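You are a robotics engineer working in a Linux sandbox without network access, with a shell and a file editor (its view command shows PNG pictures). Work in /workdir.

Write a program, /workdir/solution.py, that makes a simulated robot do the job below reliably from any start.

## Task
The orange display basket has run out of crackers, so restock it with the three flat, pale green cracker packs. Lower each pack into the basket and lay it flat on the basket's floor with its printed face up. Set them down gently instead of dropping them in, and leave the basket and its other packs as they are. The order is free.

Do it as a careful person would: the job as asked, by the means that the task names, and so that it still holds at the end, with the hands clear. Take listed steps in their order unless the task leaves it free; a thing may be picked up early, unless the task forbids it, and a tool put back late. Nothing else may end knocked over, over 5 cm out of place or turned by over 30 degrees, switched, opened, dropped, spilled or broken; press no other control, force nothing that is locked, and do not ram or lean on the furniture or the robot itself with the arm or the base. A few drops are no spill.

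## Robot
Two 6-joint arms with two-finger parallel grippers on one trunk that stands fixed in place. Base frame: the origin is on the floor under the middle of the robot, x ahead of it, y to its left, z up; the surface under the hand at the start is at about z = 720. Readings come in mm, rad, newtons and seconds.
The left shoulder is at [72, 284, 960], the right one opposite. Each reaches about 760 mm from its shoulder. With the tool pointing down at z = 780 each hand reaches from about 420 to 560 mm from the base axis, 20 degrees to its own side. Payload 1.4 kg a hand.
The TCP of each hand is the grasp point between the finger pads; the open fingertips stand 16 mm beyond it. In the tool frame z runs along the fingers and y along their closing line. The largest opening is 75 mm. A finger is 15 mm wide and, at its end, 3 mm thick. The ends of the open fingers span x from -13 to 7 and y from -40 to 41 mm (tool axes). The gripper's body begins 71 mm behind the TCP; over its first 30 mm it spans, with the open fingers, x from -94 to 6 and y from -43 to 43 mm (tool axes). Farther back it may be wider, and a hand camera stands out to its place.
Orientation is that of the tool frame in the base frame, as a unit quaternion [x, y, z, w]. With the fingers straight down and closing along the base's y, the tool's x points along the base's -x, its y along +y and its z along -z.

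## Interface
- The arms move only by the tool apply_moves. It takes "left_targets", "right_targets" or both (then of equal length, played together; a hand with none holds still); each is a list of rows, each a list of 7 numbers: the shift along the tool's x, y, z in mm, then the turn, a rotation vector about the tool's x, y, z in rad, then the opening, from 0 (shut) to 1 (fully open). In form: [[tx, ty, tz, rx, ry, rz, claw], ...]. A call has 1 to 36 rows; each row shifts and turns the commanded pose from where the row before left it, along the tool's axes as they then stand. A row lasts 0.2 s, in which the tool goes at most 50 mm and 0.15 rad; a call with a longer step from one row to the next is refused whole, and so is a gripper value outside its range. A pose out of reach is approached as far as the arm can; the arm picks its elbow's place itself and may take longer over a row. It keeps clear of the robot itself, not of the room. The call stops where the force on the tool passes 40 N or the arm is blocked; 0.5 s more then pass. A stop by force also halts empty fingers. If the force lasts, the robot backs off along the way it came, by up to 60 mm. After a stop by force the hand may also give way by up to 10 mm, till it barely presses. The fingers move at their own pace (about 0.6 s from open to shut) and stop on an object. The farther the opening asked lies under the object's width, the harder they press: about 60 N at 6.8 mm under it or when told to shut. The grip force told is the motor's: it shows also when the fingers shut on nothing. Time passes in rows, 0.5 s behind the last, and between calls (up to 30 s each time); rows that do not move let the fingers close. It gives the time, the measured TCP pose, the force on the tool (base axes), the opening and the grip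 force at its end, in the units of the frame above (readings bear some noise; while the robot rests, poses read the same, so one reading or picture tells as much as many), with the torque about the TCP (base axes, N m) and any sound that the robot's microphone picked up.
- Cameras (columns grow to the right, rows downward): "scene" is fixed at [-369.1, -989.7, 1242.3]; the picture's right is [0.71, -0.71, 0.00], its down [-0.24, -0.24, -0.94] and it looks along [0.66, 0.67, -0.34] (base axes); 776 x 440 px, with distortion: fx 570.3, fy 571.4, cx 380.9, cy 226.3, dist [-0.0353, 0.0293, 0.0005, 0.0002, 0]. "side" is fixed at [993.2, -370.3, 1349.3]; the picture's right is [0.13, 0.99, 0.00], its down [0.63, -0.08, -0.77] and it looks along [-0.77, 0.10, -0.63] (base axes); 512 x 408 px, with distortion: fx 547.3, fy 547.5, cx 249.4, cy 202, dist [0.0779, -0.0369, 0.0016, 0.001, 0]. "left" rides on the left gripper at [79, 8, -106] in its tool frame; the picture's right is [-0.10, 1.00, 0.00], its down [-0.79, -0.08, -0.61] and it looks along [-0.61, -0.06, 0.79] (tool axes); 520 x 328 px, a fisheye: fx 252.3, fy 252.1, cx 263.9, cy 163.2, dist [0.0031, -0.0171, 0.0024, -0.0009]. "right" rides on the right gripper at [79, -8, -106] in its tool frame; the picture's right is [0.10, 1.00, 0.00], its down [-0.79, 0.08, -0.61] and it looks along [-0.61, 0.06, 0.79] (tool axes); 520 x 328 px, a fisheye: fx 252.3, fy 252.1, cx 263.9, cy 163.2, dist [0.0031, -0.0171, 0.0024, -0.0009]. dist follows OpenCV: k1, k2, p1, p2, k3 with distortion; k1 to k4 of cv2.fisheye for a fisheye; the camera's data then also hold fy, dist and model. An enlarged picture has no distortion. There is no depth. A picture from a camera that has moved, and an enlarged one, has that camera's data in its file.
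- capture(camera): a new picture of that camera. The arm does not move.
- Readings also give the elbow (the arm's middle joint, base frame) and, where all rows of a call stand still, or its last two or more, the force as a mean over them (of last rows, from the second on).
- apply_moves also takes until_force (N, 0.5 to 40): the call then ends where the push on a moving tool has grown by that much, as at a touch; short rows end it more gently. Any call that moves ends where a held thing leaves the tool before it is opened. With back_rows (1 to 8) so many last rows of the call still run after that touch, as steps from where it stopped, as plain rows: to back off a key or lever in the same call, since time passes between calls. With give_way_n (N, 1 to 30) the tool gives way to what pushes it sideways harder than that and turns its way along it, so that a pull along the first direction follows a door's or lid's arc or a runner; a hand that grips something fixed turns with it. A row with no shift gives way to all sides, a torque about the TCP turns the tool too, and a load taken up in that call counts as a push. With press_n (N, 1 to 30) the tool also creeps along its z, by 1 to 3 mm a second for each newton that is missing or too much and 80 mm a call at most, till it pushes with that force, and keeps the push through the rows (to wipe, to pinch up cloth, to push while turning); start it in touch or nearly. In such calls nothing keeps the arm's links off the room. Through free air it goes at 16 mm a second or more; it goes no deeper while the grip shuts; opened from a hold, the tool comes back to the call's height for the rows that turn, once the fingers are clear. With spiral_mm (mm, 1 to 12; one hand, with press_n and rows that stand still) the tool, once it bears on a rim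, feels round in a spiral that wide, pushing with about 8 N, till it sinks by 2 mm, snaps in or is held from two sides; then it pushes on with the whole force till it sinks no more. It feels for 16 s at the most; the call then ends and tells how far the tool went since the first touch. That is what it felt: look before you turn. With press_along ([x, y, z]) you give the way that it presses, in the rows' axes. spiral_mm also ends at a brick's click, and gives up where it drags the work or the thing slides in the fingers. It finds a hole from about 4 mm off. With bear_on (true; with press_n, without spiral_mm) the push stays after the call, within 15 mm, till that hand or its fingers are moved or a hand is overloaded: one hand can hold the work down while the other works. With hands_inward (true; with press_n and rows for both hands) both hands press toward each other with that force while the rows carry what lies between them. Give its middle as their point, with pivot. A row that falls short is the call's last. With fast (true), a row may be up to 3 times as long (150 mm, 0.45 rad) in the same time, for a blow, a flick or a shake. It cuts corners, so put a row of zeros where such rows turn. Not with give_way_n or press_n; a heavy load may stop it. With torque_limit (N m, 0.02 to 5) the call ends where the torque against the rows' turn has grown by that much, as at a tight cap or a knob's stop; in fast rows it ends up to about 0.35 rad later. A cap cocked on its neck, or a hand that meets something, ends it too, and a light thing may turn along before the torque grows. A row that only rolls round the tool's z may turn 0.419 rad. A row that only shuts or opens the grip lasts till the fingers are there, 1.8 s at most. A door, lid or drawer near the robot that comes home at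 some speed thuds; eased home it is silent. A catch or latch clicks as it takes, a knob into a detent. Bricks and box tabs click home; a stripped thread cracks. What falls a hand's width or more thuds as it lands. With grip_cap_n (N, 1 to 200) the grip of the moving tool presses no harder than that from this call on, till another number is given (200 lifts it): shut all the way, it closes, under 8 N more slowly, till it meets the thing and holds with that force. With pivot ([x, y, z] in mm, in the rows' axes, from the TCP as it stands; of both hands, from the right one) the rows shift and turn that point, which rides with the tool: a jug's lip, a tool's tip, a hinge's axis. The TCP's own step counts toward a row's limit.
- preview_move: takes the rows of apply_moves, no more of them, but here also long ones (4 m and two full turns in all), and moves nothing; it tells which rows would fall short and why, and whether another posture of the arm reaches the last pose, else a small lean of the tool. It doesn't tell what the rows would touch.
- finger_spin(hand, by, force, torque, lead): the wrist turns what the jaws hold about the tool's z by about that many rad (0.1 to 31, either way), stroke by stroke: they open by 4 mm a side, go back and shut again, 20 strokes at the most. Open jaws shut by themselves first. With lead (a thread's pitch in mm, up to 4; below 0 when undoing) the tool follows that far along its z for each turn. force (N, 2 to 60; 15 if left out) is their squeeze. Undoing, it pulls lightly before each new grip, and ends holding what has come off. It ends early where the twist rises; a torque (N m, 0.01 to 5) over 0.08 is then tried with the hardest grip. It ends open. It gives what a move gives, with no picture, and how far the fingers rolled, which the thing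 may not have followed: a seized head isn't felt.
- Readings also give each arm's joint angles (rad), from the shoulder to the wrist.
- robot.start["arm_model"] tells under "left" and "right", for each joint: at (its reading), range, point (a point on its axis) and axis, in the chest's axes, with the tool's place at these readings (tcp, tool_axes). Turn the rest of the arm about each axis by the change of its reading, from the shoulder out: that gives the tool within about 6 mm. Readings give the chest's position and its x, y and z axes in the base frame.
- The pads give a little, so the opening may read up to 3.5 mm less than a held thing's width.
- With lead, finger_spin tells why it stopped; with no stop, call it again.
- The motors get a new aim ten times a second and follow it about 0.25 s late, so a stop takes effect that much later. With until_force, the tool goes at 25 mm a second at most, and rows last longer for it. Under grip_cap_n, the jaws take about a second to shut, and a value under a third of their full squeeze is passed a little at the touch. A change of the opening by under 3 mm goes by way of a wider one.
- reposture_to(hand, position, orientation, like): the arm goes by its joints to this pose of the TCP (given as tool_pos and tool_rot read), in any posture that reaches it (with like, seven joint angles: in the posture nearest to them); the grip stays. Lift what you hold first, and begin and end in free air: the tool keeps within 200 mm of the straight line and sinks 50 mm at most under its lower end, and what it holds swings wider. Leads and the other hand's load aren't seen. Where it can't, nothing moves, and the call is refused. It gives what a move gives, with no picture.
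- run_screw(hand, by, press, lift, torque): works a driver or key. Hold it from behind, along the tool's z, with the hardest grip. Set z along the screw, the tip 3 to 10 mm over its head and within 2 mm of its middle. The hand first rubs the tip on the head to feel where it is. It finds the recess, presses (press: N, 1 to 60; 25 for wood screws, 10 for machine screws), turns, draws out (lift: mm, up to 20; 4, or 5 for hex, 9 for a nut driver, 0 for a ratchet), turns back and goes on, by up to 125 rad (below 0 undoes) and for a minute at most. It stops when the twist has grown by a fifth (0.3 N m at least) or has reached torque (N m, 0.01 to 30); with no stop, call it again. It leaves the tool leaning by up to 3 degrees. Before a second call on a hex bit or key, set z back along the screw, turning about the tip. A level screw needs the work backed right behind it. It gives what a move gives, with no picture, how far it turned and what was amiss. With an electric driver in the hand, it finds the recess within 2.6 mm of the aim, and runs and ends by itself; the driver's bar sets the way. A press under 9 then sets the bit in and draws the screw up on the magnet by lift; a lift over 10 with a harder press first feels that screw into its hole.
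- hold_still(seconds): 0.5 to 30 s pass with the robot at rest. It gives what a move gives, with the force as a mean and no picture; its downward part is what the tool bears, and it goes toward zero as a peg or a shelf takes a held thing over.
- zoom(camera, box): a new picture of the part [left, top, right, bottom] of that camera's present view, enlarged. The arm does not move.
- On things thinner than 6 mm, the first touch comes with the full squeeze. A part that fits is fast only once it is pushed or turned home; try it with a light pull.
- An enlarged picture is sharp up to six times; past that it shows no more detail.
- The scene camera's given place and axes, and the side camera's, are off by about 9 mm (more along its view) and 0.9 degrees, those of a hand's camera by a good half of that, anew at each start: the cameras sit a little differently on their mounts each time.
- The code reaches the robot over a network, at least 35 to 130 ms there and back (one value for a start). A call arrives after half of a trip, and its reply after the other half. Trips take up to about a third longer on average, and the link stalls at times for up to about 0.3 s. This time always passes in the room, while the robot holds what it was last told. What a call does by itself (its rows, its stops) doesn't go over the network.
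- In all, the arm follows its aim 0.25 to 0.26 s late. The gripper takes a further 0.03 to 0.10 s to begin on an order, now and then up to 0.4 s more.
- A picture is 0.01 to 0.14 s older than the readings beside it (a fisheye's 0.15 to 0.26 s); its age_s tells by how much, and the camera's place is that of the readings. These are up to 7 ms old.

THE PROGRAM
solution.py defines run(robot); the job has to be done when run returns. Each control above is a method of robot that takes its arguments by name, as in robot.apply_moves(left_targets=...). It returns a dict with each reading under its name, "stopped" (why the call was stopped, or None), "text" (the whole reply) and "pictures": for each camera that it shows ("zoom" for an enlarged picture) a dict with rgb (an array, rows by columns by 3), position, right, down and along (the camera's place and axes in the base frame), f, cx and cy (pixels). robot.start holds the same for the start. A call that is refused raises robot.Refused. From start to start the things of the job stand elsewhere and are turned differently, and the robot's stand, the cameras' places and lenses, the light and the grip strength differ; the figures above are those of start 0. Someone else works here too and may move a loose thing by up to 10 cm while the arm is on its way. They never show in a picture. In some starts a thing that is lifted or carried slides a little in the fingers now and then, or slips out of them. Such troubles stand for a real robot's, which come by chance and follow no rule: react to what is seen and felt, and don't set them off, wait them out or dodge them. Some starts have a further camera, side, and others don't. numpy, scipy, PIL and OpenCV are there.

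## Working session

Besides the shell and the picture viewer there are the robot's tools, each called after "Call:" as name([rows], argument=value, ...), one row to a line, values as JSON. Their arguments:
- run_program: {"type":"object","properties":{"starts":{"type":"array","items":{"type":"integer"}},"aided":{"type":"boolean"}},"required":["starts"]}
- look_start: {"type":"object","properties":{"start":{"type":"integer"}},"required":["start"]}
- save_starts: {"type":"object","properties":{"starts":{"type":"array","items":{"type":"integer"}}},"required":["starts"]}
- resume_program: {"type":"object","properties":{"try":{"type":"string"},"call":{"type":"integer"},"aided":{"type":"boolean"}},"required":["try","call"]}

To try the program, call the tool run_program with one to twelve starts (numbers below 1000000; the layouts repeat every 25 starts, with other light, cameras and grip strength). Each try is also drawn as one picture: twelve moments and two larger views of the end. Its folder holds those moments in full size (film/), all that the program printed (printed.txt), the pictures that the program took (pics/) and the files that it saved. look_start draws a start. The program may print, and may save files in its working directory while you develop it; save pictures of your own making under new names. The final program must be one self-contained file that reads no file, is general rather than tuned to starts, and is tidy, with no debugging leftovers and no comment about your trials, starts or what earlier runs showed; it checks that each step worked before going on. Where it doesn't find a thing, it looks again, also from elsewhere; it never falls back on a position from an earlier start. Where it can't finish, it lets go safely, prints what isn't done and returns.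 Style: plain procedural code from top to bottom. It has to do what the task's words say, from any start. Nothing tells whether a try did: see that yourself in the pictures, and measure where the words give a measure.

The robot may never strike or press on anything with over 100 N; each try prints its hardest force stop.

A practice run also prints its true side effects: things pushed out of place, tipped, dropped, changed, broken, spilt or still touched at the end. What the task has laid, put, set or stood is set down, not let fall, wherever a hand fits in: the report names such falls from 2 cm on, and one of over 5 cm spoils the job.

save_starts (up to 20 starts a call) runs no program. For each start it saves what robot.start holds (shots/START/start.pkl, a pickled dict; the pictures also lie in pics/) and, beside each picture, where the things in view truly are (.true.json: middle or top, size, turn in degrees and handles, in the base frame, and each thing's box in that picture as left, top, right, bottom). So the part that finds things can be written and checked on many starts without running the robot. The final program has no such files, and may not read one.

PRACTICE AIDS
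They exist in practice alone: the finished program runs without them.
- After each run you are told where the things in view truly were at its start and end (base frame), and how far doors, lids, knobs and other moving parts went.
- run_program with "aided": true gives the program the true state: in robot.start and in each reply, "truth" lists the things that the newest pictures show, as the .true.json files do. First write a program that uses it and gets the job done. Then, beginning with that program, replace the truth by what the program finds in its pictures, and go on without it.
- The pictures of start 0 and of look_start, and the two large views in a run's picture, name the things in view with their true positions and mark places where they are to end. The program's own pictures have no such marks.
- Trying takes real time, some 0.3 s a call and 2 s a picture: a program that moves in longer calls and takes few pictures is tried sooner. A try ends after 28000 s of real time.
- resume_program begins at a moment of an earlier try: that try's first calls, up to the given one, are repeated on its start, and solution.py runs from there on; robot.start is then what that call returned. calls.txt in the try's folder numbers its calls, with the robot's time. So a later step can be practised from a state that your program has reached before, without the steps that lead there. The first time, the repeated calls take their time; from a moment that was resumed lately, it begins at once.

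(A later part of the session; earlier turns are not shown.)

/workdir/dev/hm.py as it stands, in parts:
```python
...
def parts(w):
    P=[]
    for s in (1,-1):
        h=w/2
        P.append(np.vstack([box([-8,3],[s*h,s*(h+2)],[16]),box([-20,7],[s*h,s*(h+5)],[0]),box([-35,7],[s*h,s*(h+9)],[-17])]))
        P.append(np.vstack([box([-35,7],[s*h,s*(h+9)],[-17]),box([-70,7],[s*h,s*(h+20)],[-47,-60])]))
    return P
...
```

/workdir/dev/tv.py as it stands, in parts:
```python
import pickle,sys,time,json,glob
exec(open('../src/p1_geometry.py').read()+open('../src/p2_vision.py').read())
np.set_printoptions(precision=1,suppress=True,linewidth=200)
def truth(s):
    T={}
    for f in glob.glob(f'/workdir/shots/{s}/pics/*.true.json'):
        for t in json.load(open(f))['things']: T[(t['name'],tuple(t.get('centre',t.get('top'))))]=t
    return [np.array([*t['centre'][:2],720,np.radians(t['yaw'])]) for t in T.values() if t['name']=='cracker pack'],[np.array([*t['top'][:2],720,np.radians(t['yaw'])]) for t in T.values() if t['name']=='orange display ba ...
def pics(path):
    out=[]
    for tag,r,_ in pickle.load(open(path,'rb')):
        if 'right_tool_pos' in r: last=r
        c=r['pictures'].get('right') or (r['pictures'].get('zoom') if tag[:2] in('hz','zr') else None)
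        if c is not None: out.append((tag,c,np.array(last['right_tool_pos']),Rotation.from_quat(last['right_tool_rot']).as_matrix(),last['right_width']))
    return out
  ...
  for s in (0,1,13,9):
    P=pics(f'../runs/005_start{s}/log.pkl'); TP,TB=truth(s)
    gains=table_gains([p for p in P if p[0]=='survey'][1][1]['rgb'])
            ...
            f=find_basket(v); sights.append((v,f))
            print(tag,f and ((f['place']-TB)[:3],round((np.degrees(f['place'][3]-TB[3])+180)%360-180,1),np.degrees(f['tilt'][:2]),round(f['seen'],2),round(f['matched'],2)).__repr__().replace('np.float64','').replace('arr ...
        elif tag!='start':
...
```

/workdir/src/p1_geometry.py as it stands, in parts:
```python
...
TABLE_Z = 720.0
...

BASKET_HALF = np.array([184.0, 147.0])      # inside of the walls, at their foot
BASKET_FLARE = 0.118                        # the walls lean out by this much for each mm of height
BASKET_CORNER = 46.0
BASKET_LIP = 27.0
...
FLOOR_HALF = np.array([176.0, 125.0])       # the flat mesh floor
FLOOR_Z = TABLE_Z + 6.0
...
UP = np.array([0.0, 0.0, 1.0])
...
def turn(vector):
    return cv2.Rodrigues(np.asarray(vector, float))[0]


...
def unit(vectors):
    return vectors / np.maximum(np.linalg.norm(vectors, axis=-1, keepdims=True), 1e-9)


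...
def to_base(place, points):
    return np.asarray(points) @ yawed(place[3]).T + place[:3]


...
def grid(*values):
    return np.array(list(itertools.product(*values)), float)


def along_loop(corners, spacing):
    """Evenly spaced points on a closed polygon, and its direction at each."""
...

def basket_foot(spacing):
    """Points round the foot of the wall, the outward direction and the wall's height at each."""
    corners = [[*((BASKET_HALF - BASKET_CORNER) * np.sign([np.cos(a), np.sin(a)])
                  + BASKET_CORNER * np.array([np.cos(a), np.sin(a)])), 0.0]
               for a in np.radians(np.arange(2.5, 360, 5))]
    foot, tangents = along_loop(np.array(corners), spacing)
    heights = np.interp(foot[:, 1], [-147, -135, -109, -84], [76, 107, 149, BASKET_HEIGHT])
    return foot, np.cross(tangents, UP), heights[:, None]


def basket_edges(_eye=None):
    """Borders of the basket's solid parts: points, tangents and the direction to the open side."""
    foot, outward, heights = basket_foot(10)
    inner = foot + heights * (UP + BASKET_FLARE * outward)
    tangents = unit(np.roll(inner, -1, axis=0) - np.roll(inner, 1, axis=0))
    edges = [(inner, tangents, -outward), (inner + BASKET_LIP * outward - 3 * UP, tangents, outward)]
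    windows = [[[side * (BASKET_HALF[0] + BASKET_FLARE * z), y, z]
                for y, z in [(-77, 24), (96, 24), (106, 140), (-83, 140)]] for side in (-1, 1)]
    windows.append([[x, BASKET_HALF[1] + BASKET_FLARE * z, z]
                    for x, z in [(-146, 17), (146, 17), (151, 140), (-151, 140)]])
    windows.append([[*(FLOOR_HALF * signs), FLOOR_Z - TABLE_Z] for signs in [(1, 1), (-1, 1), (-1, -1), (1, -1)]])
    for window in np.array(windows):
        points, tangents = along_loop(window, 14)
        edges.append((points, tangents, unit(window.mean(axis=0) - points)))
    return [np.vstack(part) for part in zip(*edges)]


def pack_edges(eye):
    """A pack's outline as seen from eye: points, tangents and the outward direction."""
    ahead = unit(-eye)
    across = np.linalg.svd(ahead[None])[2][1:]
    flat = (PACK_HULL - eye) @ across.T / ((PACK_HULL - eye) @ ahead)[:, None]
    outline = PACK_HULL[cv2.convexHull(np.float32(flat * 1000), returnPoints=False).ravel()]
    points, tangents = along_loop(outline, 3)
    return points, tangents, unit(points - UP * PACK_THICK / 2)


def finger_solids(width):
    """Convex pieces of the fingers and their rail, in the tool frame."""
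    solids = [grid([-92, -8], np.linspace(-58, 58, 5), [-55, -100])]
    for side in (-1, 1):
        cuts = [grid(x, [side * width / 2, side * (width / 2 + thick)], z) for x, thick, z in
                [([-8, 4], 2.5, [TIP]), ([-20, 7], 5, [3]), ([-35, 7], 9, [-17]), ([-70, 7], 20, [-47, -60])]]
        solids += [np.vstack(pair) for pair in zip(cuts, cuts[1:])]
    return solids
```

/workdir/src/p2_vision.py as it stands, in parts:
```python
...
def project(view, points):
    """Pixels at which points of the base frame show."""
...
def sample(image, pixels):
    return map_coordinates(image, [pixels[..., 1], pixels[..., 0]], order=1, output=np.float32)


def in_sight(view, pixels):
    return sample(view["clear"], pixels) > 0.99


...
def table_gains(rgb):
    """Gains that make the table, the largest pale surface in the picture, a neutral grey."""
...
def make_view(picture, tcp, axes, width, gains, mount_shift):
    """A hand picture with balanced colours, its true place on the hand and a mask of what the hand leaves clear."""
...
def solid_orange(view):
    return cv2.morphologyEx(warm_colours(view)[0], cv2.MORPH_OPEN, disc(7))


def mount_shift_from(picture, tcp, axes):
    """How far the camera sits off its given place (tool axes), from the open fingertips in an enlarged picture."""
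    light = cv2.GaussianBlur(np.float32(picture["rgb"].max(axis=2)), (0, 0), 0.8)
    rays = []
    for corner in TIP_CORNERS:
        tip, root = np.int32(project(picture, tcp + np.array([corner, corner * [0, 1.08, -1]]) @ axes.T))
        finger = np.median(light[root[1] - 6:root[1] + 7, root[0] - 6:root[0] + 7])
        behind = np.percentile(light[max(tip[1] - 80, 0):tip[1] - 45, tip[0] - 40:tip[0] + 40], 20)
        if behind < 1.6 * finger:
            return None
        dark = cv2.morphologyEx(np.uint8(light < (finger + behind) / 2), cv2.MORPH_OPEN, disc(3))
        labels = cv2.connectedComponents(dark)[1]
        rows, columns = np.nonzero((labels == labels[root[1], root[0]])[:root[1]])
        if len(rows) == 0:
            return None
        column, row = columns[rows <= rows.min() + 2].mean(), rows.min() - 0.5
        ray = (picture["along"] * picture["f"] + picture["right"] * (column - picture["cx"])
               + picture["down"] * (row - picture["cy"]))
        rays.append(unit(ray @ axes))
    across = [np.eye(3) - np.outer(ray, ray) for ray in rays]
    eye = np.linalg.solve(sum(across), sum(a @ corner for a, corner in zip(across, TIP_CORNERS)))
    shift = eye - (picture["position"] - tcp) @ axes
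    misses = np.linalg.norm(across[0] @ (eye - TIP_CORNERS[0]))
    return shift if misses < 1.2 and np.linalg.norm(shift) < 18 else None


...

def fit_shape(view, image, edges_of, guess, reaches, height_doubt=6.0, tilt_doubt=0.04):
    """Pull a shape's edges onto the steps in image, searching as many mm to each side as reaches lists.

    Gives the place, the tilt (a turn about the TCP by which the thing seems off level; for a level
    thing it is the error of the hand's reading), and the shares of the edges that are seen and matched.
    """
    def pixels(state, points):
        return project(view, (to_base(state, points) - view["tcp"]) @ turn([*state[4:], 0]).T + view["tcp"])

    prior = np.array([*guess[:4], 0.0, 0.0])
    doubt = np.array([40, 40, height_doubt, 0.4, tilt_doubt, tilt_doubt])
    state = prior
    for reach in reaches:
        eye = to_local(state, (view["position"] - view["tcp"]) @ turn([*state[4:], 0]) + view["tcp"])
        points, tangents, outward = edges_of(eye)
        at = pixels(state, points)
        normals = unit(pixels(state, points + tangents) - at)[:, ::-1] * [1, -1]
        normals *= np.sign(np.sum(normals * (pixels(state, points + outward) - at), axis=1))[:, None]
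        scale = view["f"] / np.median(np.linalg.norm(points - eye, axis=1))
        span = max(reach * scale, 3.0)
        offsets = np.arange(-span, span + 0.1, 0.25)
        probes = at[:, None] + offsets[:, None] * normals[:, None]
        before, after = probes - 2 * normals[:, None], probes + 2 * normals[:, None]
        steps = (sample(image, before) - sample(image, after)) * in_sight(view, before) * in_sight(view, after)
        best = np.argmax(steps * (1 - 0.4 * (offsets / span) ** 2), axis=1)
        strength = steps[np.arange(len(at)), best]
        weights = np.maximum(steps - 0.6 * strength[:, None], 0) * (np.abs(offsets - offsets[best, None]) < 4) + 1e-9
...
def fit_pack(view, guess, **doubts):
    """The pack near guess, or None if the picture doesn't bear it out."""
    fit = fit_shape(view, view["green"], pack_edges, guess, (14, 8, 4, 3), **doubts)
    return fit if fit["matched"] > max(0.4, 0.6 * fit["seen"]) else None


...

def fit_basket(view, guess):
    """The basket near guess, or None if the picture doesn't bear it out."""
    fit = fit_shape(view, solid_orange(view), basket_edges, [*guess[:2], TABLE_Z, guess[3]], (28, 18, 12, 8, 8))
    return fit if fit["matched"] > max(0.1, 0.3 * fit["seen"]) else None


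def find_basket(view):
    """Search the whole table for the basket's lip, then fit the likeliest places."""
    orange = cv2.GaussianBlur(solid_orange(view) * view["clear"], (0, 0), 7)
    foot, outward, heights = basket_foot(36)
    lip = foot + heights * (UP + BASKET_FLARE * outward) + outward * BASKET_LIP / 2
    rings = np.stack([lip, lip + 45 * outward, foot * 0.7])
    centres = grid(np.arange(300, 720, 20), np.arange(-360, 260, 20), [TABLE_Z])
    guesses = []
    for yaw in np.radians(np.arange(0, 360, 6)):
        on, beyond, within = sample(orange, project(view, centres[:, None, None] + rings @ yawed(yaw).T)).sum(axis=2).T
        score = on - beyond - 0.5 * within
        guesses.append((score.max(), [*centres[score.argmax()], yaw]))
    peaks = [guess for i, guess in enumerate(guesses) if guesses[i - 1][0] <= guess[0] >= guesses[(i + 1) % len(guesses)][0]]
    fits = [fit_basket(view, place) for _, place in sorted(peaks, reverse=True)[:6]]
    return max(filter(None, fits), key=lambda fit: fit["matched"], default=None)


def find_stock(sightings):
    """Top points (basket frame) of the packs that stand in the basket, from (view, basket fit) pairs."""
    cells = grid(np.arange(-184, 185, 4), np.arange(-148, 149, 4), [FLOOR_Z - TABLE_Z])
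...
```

View /workdir/dev/a.png

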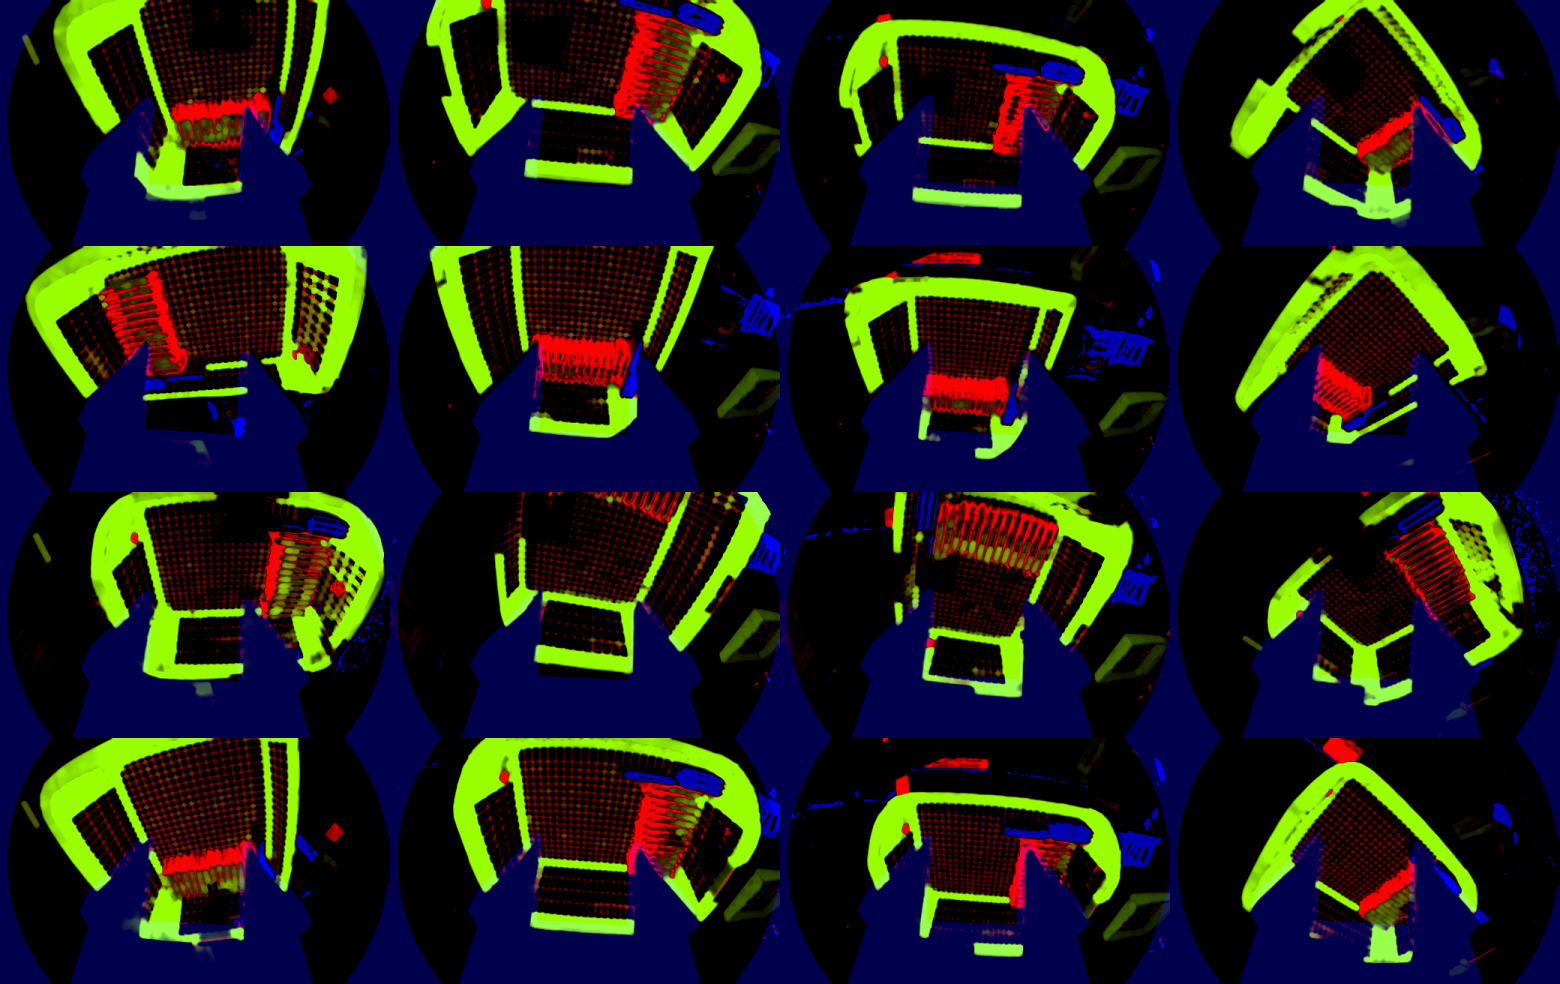

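```bash
cd /workdir/src && python3 - <<'E'
import re
g=open('p1_geometry.py').read()
a=g.index('def basket_edges'); b=g.index('def pack_edges')
g=g[:a]+'''def basket_edges():
    """Borders of the basket's solid parts: points, tangents and the direction to the open side."""
    foot, outward, heights = basket_foot(10)
    inner = foot + heights * (UP + BASKET_FLARE * outward)
    tangents = unit(np.roll(inner, -1, axis=0) - np.roll(inner, 1, axis=0))
    edges = [(inner, tangents, -outward), (inner + BASKET_LIP * outward - 3 * UP, tangents, outward)]
    for window in MESH_WINDOWS:
        points, tangents = along_loop(window, 12)
        inward = window.mean(axis=0) - points
        edges.append((points, tangents, unit(inward - tangents * np.sum(inward * tangents, axis=1, keepdims=True))))
    return [np.vstack(part) for part in zip(*edges)]


def basket_patches():
    """Small quadrilaterals that make up the basket's solid parts."""
    foot, outward, heights = basket_foot(12)
    wall = UP + BASKET_FLARE * outward
    sill, lintel = heights / 2, heights / 2
    for window in MESH_WINDOWS[:4]:
        beside = np.all(np.abs(foot - window.mean(axis=0))[:, :2] < np.ptp(window, axis=0)[:2] / 2 + 4, axis=1)
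        sill[beside], lintel[beside] = window[:, 2].min(), window[:, 2].max()
    mesh = np.column_stack([np.clip(foot[:, :2], -FLOOR_HALF, FLOOR_HALF), np.full(len(foot), FLOOR_Z - TABLE_Z)])
    rim = foot + heights * wall
    lip = rim + BASKET_LIP * outward - 3 * UP
    strips = [(mesh, foot), (foot, foot + sill * wall), (foot + lintel * wall, rim), (rim, lip)]
    sideways = 8 * np.cross(UP, outward)
    return np.vstack([np.stack([a - sideways, a + sideways, b + sideways, b - sideways], axis=1) for a, b in strips])


'''+g[b:]
g=g.replace('''

def basket_foot''','''
MESH_WINDOWS = np.array(
    [[[side * (BASKET_HALF[0] + BASKET_FLARE * z), y, z] for y, z in [(-77, 24), (96, 24), (106, 140), (-83, 140)]]
     for side in (-1, 1)]
    + [[[x, side * (BASKET_HALF[1] + BASKET_FLARE * z), z] for x, z in [(-146, 17), (146, 17), (151, top), (-151, top)]]
       for side, top in [(-1, 66), (1, 140)]]
    + [[[*(FLOOR_HALF * signs), FLOOR_Z - TABLE_Z] for signs in [(1, 1), (-1, 1), (-1, -1), (1, -1)]]])


def basket_foot''',1)
g=g.replace("solids = [grid([-92, -8], np.linspace(-58, 58, 5), [-55, -100])]","solids = [grid([-92, -8], [y, y + 15], [-59, -100]) for y in range(-60, 60, 15)]")
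open('p1_geometry.py','w').write(g)
v=open('p2_vision.py').read()
v=v.replace('''    def pixels(state, points):
        return project(view, (to_base(state, points) - view["tcp"]) @ turn([*state[4:], 0]).T + view["tcp"])
''','''    def pixels(state, points):
        return shown_at(view, state[:4], [*state[4:], 0], points)
''')
v=v.replace("edges_of(eye)","edges_of(eye, lambda local: pixels(state, local))")
v=v.replace('''def fit_shape(''','''def shown_at(view, place, tilt, points):
    """Pixels of a thing's own points, when it seems tilted about the TCP by that turn."""
    return project(view, (to_base(place, points) - view["tcp"]) @ turn(tilt).T + view["tcp"])


def fit_shape(''')
v=v.replace('view["green"], pack_edges,','view["green"], lambda eye, _: pack_edges(eye),')
a=v.index('def fit_basket'); b=v.index('def find_basket')
v=v[:a]+'''def fit_basket(view, guess):
    """The basket near guess, or None if the picture doesn't bear it out."""
    orange = solid_orange(view)
    patches = basket_patches()
    points, tangents, outward = basket_edges()

    def drawn(pixels):
        solid = np.zeros_like(view["clear"])
        for patch in np.int32(np.round(pixels(patches))):
            cv2.fillConvexPoly(solid, patch, 1)
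        return solid

    def open_edges(_, pixels):
        solid, at = drawn(pixels), pixels(points)
        normals = edge_normals(at, pixels(points + tangents), pixels(points + outward))
        is_open = sample(solid, at + 4 * normals) + sample(solid, at + 9 * normals) < 0.5
        return points[is_open], tangents[is_open], outward[is_open]

    fit = fit_shape(view, orange, open_edges, [*guess[:2], TABLE_Z, guess[3]], (30, 22, 14, 9, 7))
    solid = drawn(lambda local: shown_at(view, fit["place"], fit["tilt"], local)) * view["clear"]
    fit["overlap"] = np.sum(solid * orange) / (np.sum(np.maximum(solid, orange * view["clear"])) + 1)
    return fit if fit["overlap"] > 0.4 and fit["matched"] > max(0.1, 0.4 * fit["seen"]) else None


'''+v[b:]
v=v.replace('''        normals = unit(pixels(state, points + tangents) - at)[:, ::-1] * [1, -1]
        normals *= np.sign(np.sum(normals * (pixels(state, points + outward) - at), axis=1))[:, None]
''','''        normals = edge_normals(at, pixels(state, points + tangents), pixels(state, points + outward))
''')
v=v.replace('''def fit_shape(''','''def edge_normals(at, further, outside):
    normals = unit(further - at)[:, ::-1] * [1, -1]
    return normals * np.sign(np.sum(normals * (outside - at), axis=1, keepdims=True))


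def fit_shape(''')
v=v.replace('''key=lambda fit: fit["matched"], default=None)''','''key=lambda fit: fit["overlap"], default=None)''')
open('p2_vision.py','w').write(v)
E
cd ../dev && cat > t3.py <<'E'
from tv import *
ims=[]
for s in (0,1,13,9):
    P=pics(f'../runs/005_start{s}/log.pkl'); TP,TB=truth(s)
    gains=table_gains([p for p in P if p[0]=='survey'][1][1]['rgb'])
    sh=[mount_shift_from(*p[1:4]) for p in P if p[0][:2]=='hz']; sh=np.median([x for x in sh if x is not None],0)
    row=[]
    for tag,c,p,R,w in [p for p in P if p[0]=='basket']:
        v=make_view(c,p,R,w,gains,sh); t=time.time(); f=find_basket(v)
        print(s,f and ((f['place']-TB)[:3],round((np.degrees(f['place'][3]-TB[3])+180)%360-180,1),np.degrees(f['tilt'][:2]),round(f['seen'],2),round(f['matched'],2),round(f['overlap'],2)).__repr__().replace('np.float64','').replace('np.float32','').replace('array',''),round(time.time()-t,1))
        u=shown_at(v,f['place'],f['tilt'],np.array([-48,-111,50.]))
        im=cv2.getRectSubPix(np.uint8(v['colour'][:,:,::-1]),(120,90),tuple(np.clip(u,0,[519,327]))); row.append(cv2.resize(im,None,fx=2.5,fy=2.5))
    ims.append(np.hstack(row))
cv2.imwrite('a.png',np.vstack(ims))
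E
python3 t3.py
sed 's/    return shift if misses/    print(misses,shift)\n    return shift if misses/; s/        if behind < 1.6/        print("fb",finger,behind,tip,root)\n        if behind < 1.6/' ../src/p2_vision.py > /tmp/p2.py; python3 - <<'E'
from tv import *
exec(open('/tmp/p2.py').read())
for s in (1,13,9):
    for p in pics(f'../runs/005_start{s}/log.pkl'):
        if p[0]=='hz1': mount_shift_from(*p[1:4])
E
```

```text
0 (([11.4, -0.9, -2.7]), (-3.1), ([-1.6, -0.2]), (0.6), (0.28), (0.66)) 1.4
0 (([ 3.6, -8.5,  1.4]), (-2.1), ([ 0.7, -0.7]), (0.39), (0.25), (0.74)) 1.2
0 (([ 3.8, -3.9,  2.4]), (-2.6), ([-1.5, -0. ]), (0.54), (0.32), (0.66)) 1.0
0 (([  9.4, -10.6,   4.1]), (-2.4), ([-1.5,  0.7]), (0.6), (0.28), (0.62)) 1.1
0 (([13.8, -0.2,  5.1]), (-2.1), ([-4.7, -0.1]), (0.62), (0.31), (0.6)) 1.0
1 (([3. , 1. , 1.2]), (1.6), ([-0.7,  2.8]), (0.61), (0.31), (0.69)) 1.1
1 (([ 9.2, -1. , -4.4]), (1.0), ([-0.4,  1.6]), (0.47), (0.22), (0.6)) 1.2
1 (([-1.7, -4.2, -1.6]), (0.8), ([0.8, 2.2]), (0.54), (0.26), (0.64)) 1.3
1 None 1.2
fb 41.628643 151.74248 [125 354] [ 85 436]
fb 37.35148 138.59822 [390 376] [425 461]
3.0159791248140775 [-21.8   7.   22.1]
fb 51.20675 146.5372 [124 353] [ 84 435]
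fb 50.305763 163.6898 [389 375] [424 460]
3.265434016414576 [ 53166.8  20628.3 -86894.7]
fb 35.57126 124.97856 [120 350] [ 78 432]
fb 28.930132 101.562904 [386 372] [421 457]
5.033184988284731 [-27.9  12.4  38.5]Traceback (most recent call last):
  File "/workdir/dev/t3.py", line 11, in <module>
    u=shown_at(v,f['place'],f['tilt'],np.array([-48,-111,50.]))
                 ~^^^^^^^^^
TypeError: 'NoneType' object is not subscriptable
```

View /workdir/dev/a.png

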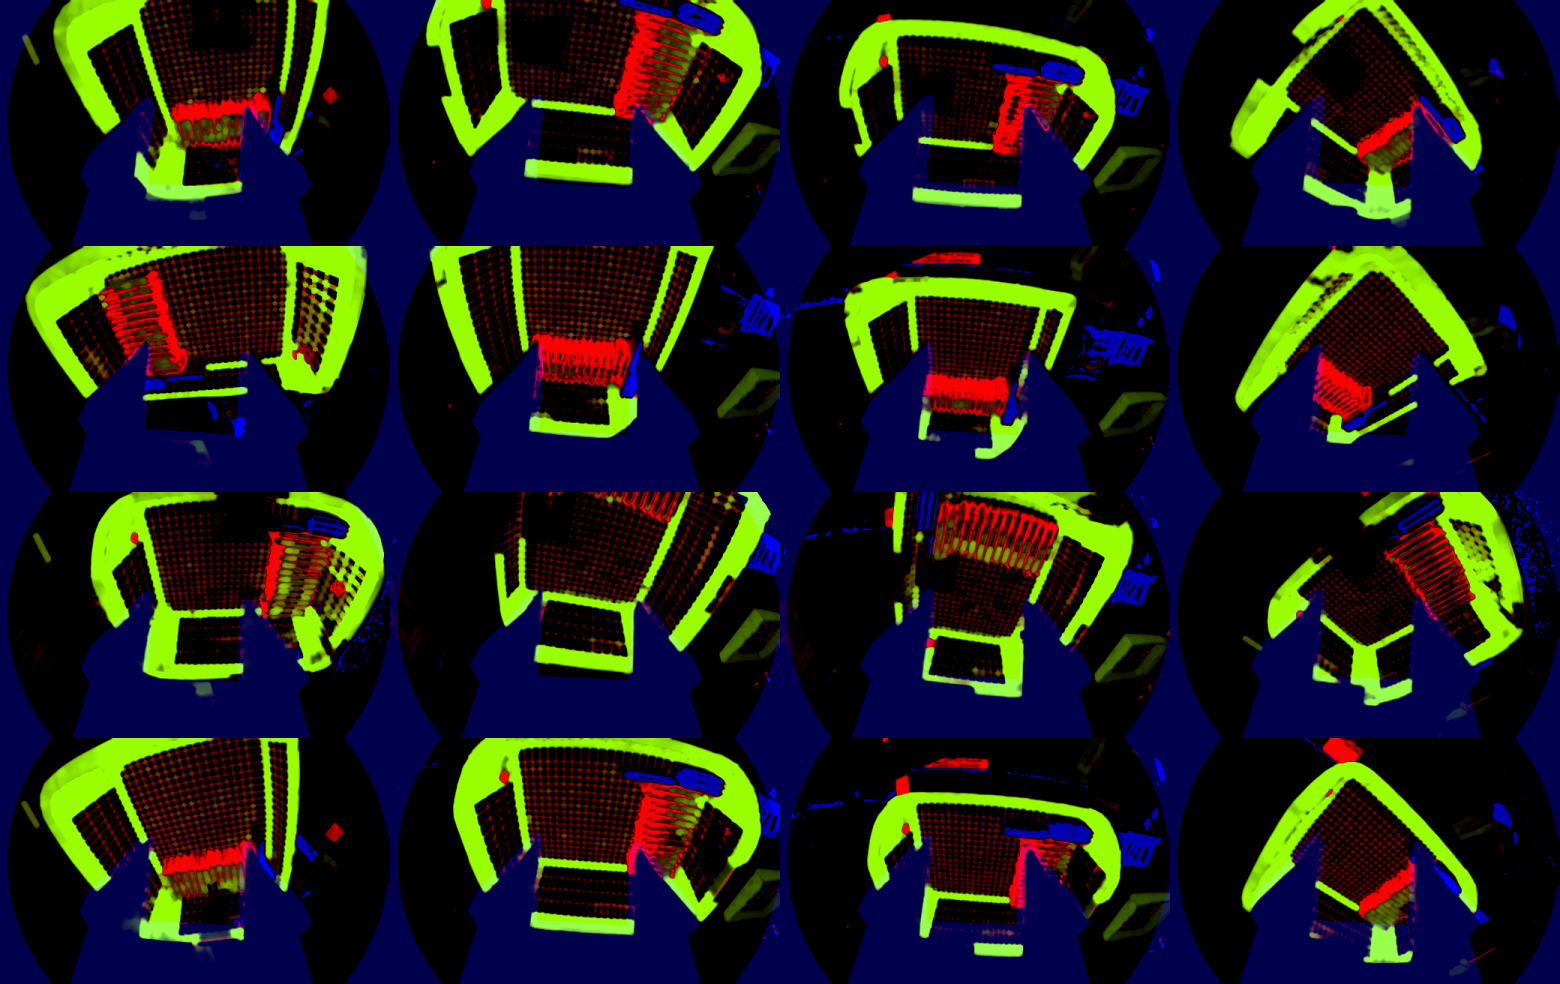

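```bash
cd /workdir/dev && cat > t4.py <<'E'
from tv import *
exec(open('../src/p2_vision.py').read().replace('return fit if fit["overlap"]','return fit #'))
ims=[]
for s in (0,1,9):
    P=pics(f'../runs/005_start{s}/log.pkl'); TP,TB=truth(s)
    gains=table_gains([p for p in P if p[0]=='survey'][1][1]['rgb'])
    sh=[mount_shift_from(*p[1:4]) for p in P if p[0][:2]=='hz']; sh=np.median([x for x in sh if x is not None],0)
    row=[]
    for tag,c,p,R,w in [[p for p in P if p[0]=='basket'][i] for i in (0,2,3)]:
        v=make_view(c,p,R,w,gains,sh); f=fit_basket(v,TB)
        print(s,(f['place']-TB)[:3],np.degrees(f['tilt']),round(f['matched']/f['seen'],2),f['overlap'])
        solid=np.zeros_like(v['clear'])
        for patch in np.int32(np.round(shown_at(v,f['place'],f['tilt'],basket_patches()))): cv2.fillConvexPoly(solid,patch,1)
        row.append(np.uint8(255*np.stack([(1-v['clear'])*.5,solid_orange(v),solid],-1)))
    ims.append(np.hstack(row))
cv2.imwrite('a.png',np.vstack(ims))
E
python3 t4.py
```

```text
0 [11.2 -0.9 -2.6] [-1.6 -0.2  0. ] 0.47 0.6624396
0 [ 3.8 -3.8  2.5] [-1.5 -0.   0. ] 0.6 0.6604295
0 [  9.4 -10.6   4.1] [-1.5  0.7  0. ] 0.47 0.6227486
1 [3.1 1.  1.2] [-0.7  2.8  0. ] 0.51 0.6925396
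1 [-1.7 -4.3 -1.7] [0.8 2.2 0. ] 0.48 0.64492553
1 [ 1.2 -6.5 -1.5] [1.8 2.4 0. ] 0.39 0.65961206
9 [2.4 3.4 0.6] [ 1.8 -1.7  0. ] 0.49 0.68072325
9 [-4.2 10.1  3.9] [ 1.9 -1.5  0. ] 0.51 0.6654105
9 [-11.   21.2   2.2] [ 1.  -0.9  0. ] 0.43 0.5817407
```

View /workdir/dev/a.png

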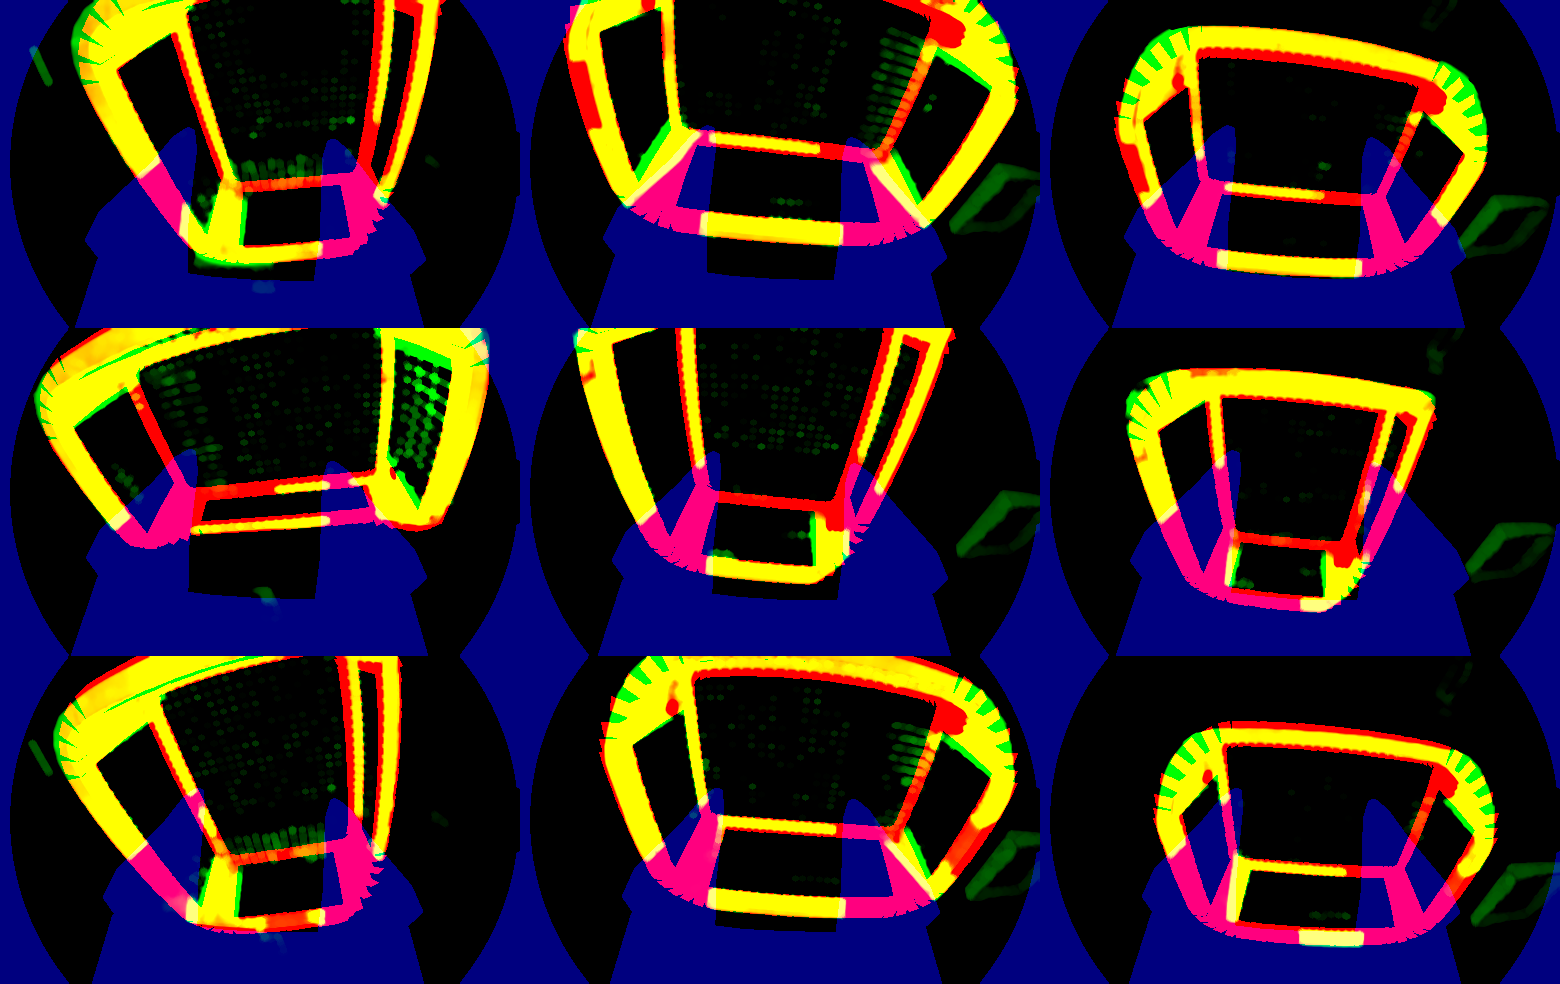

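```bash
cd /workdir/src && python3 - <<'E'
g=open('p1_geometry.py').read()
g=g.replace('''    sideways = 8 * np.cross(UP, outward)
    return np.vstack([np.stack([a - sideways, a + sideways, b + sideways, b - sideways], axis=1) for a, b in strips])''','''    return np.vstack([np.stack([a, np.roll(a, 1, axis=0), np.roll(b, 1, axis=0), b], axis=1) for a, b in strips])''')
g=g.replace("np.clip(foot[:, :2], -FLOOR_HALF, FLOOR_HALF), np.full(len(foot), FLOOR_Z - TABLE_Z)])","XX").replace("mesh = np.column_stack([XX","mesh = np.clip(foot, MESH_WINDOWS[4].min(axis=0), MESH_WINDOWS[4].max(axis=0))")
g=g.replace("beside = np.all(np.abs(foot - window.mean(axis=0))[:, :2] < np.ptp(window, axis=0)[:2] / 2 + 4, axis=1)","beside = np.linalg.norm(foot - window[:2].mean(axis=0), axis=1) < np.linalg.norm(window[1] - window[0]) / 2")
open('p1_geometry.py','w').write(g)
E
cd ../dev && cat > t5.py <<'E'
from tv import *
src=open('../src/p1_geometry.py').read()
P=dict(a=184,b=147,k=19.5,r=46,w=27,wf=27,y1=-84,h0=76,h1=107,h2=149,sy0=-77,sy1=96,sy1t=106,sy0t=-83,sz0=24,sz1=140,bx=146,bxt=151,bz0=17,fz1=66,fx=176,fy0=-138,fy1=128,sk=3)
def conf(P):
    s=src.replace('[184.0, 147.0]',f"[{P['a']},{P['b']}]").replace('0.118 ',f"{P['k']/165} ").replace('CORNER = 46.0',f"CORNER = {P['r']}")
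    s=s.replace('BASKET_LIP * outward - 3 * UP',f"np.interp(heights,[{P['h0']},{P['h1']}],[{P['wf']},{P['w']}])*outward-{P['sk']}*UP")
    s=s.replace('[-147, -135, -109, -84], [76, 107, 149,',f"[{-P['b']},{12-P['b']},{38-P['b']},{P['y1']}],[{P['h0']},{P['h1']},{P['h2']},")
    s=s.replace('[(-77, 24), (96, 24), (106, 140), (-83, 140)]',f"[({P['sy0']},{P['sz0']}),({P['sy1']},{P['sz0']}),({P['sy1t']},{P['sz1']}),({P['sy0t']},{P['sz1']})]")
    s=s.replace('[(-146, 17), (146, 17), (151, top), (-151, top)]',f"[({-P['bx']},{P['bz0']}),({P['bx']},{P['bz0']}),({P['bxt']},top),({-P['bxt']},top)]").replace('[(-1, 66), (1, 140)]',f"[(-1,{P['fz1']}),(1,{P['sz1']})]")
    s=s.replace('[[[*(FLOOR_HALF * signs), FLOOR_Z - TABLE_Z] for signs in [(1, 1), (-1, 1), (-1, -1), (1, -1)]]]',f"[[[{P['fx']},{P['fy1']},6],[{-P['fx']},{P['fy1']},6],[{-P['fx']},{P['fy0']},6],[{P['fx']},{P['fy0']},6]]]")
    G={}; exec(s,G); return G
vs=open('../src/p2_vision.py').read().replace('return fit if fit["overlap"]','return fit #')
V=[]
for s in (0,1,13,9):
    Q=pics(f'../runs/005_start{s}/log.pkl'); TP,TB=truth(s)
    gains=table_gains([p for p in Q if p[0]=='survey'][1][1]['rgb'])
    sh=[mount_shift_from(*p[1:4]) for p in Q if p[0][:2]=='hz']; sh=np.median([x for x in sh if x is not None],0)
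    V+=[(make_view(*q[1:],gains,sh),TB,s) for q in Q if q[0]=='basket']
M=[cv2.GaussianBlur(solid_orange(v[0]),(0,0),1.2) for v in V]
for it in range(5):
    G=conf(P); exec(vs,G); F=[G['fit_basket'](v,tb) for v,tb,s in V]
    pts,tg,ou=G['basket_edges'](); vis=[]
    for (v,tb,s),f in zip(V,F):
        solid=np.zeros_like(v['clear'])
        for patch in np.int32(np.round(shown_at(v,f['place'],f['tilt'],G['basket_patches']()))): cv2.fillConvexPoly(solid,patch,1)
        vis.append(solid)
    def score(Q):
        pts,tg,ou=conf(Q)['basket_edges'](); tot=0
        for (v,tb,s),f,m,solid in zip(V,F,M,vis):
            px=lambda X: shown_at(v,f['place'],f['tilt'],X); at=px(pts); n=edge_normals(at,px(pts+tg),px(pts+ou))
            ok=in_sight(v,at+2*n)&in_sight(v,at-2*n)&(sample(solid,at+8*n)<.5)
            tot+=np.sum((sample(m,at-1.5*n)-sample(m,at+1.5*n))[ok])
        return tot
    best=score(P)
    for st in (4,2,1):
        for k in P:
            for sg in (1,-1):
                for _ in range(3):
                    Q=dict(P);Q[k]+=sg*st; sc=score(Q)
                    if sc>best+1: best,P=sc,Q
                    else: break
    print(round(best),np.mean([f['matched']/f['seen'] for f in F]).round(2),P,flush=True)
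for (v,tb,s),f in zip(V,F): print(s,(f['place']-tb)[:3],np.degrees(f['tilt'][:2]),np.degrees(f['place'][3]-tb[3]).round(1),round(f['matched']/f['seen'],2),f['overlap'].round(2))
E
time python3 t5.py
```

```text
2132 0.57 {'a': 184, 'b': 147, 'k': 19.5, 'r': 34, 'w': 27, 'wf': 25, 'y1': -84, 'h0': 75, 'h1': 109, 'h2': 149, 'sy0': -77, 'sy1': 94, 'sy1t': 106, 'sy0t': -83, 'sz0': 24, 'sz1': 140, 'bx': 146, 'bxt': 151, 'bz0': 12, 'fz1': 76, 'fx': 176, 'fy0': -138, 'fy1': 128, 'sk': 3}
2217 0.65 {'a': 184, 'b': 147, 'k': 19.5, 'r': 24, 'w': 27, 'wf': 24, 'y1': -80, 'h0': 75, 'h1': 113, 'h2': 149, 'sy0': -77, 'sy1': 94, 'sy1t': 102, 'sy0t': -83, 'sz0': 25, 'sz1': 140, 'bx': 146, 'bxt': 151, 'bz0': 10, 'fz1': 76, 'fx': 176, 'fy0': -138, 'fy1': 128, 'sk': 3}
2251 0.67 {'a': 184, 'b': 147, 'k': 19.5, 'r': 24, 'w': 27, 'wf': 23, 'y1': -76, 'h0': 75, 'h1': 113, 'h2': 149, 'sy0': -77, 'sy1': 95, 'sy1t': 100, 'sy0t': -83, 'sz0': 25, 'sz1': 140, 'bx': 146, 'bxt': 151, 'bz0': 10, 'fz1': 76, 'fx': 177, 'fy0': -138, 'fy1': 128, 'sk': 3}
2282 0.69 {'a': 184, 'b': 147, 'k': 19.5, 'r': 16, 'w': 27, 'wf': 23, 'y1': -76, 'h0': 75, 'h1': 117, 'h2': 149, 'sy0': -77, 'sy1': 95, 'sy1t': 101, 'sy0t': -83, 'sz0': 25, 'sz1': 140, 'bx': 148, 'bxt': 151, 'bz0': 10, 'fz1': 75, 'fx': 177, 'fy0': -137, 'fy1': 128, 'sk': 3}
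2297 0.69 {'a': 184, 'b': 147, 'k': 19.5, 'r': 14, 'w': 27, 'wf': 23, 'y1': -76, 'h0': 75, 'h1': 121, 'h2': 149, 'sy0': -76, 'sy1': 95, 'sy1t': 101, 'sy0t': -83, 'sz0': 25, 'sz1': 140, 'bx': 148, 'bxt': 151, 'bz0': 10, 'fz1': 75, 'fx': 177, 'fy0': -137, 'fy1': 128, 'sk': 3}
0 [20.5  1.3 -2.4] [-1.8  2.2] -2.6 0.7 0.76
0 [ 8.5 -4.9  2.2] [0.2 0.6] -2.3 0.76 0.8
0 [ 2.8 -6.2  1.3] [-1.1 -0.3] -2.5 0.7 0.72
0 [ 5.2 -7.2  4.4] [-1.9  0.4] -2.5 0.69 0.75
0 [16.7 -1.9 11.6] [-4.1  1.6] -2.6 0.7 0.69
1 [0.4 4.3 0.1] [-0.9  2.4] 2.2 0.63 0.75
1 [ 6.4 -2.2 -2. ] [0.5 1.8] 0.7 0.61 0.7
1 [-0.1 -5.7 -1.3] [1.3 2.3] 0.9 0.73 0.72
1 [ 0.1 -6.8 -3. ] [1.9 1.5] 0.9 0.58 0.73
1 [1.5 5.2 0.3] [-0.7  2.9] 0.8 0.7 0.76
13 [ 4.1 -1.3 -0.9] [-1.2  1.3] -0.3 0.62 0.71
13 [7.8 0.4 0.8] [0.  0.8] 0.1 0.84 0.84
13 [ 6.5 -0.8  3.1] [-0.5  1.8] 0.5 0.71 0.69
13 [8.1 2.2 4.4] [-1.2  1.9] -0.6 0.56 0.58
13 [ 6.  -0.4  6.6] [-1.5  1.6] -0.3 0.61 0.67
9 [8.5 9.9 4. ] [ 1.  -0.1] 2.5 0.75 0.77
9 [-1.4 -0.4  3.1] [ 2.3 -2.2] 2.7 0.74 0.74
9 [-3.2 11.   3.7] [ 1.8 -1.5] 2.5 0.74 0.77
9 [-9.2 11.5 -1.9] [ 2.9 -1.6] 2.5 0.64 0.71
9 [-6.2 15.1  1.9] [-0.4 -2.3] 2.3 0.75 0.82
real	0m20.842s
user	0m20.665s
sys	0m0.214s
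```

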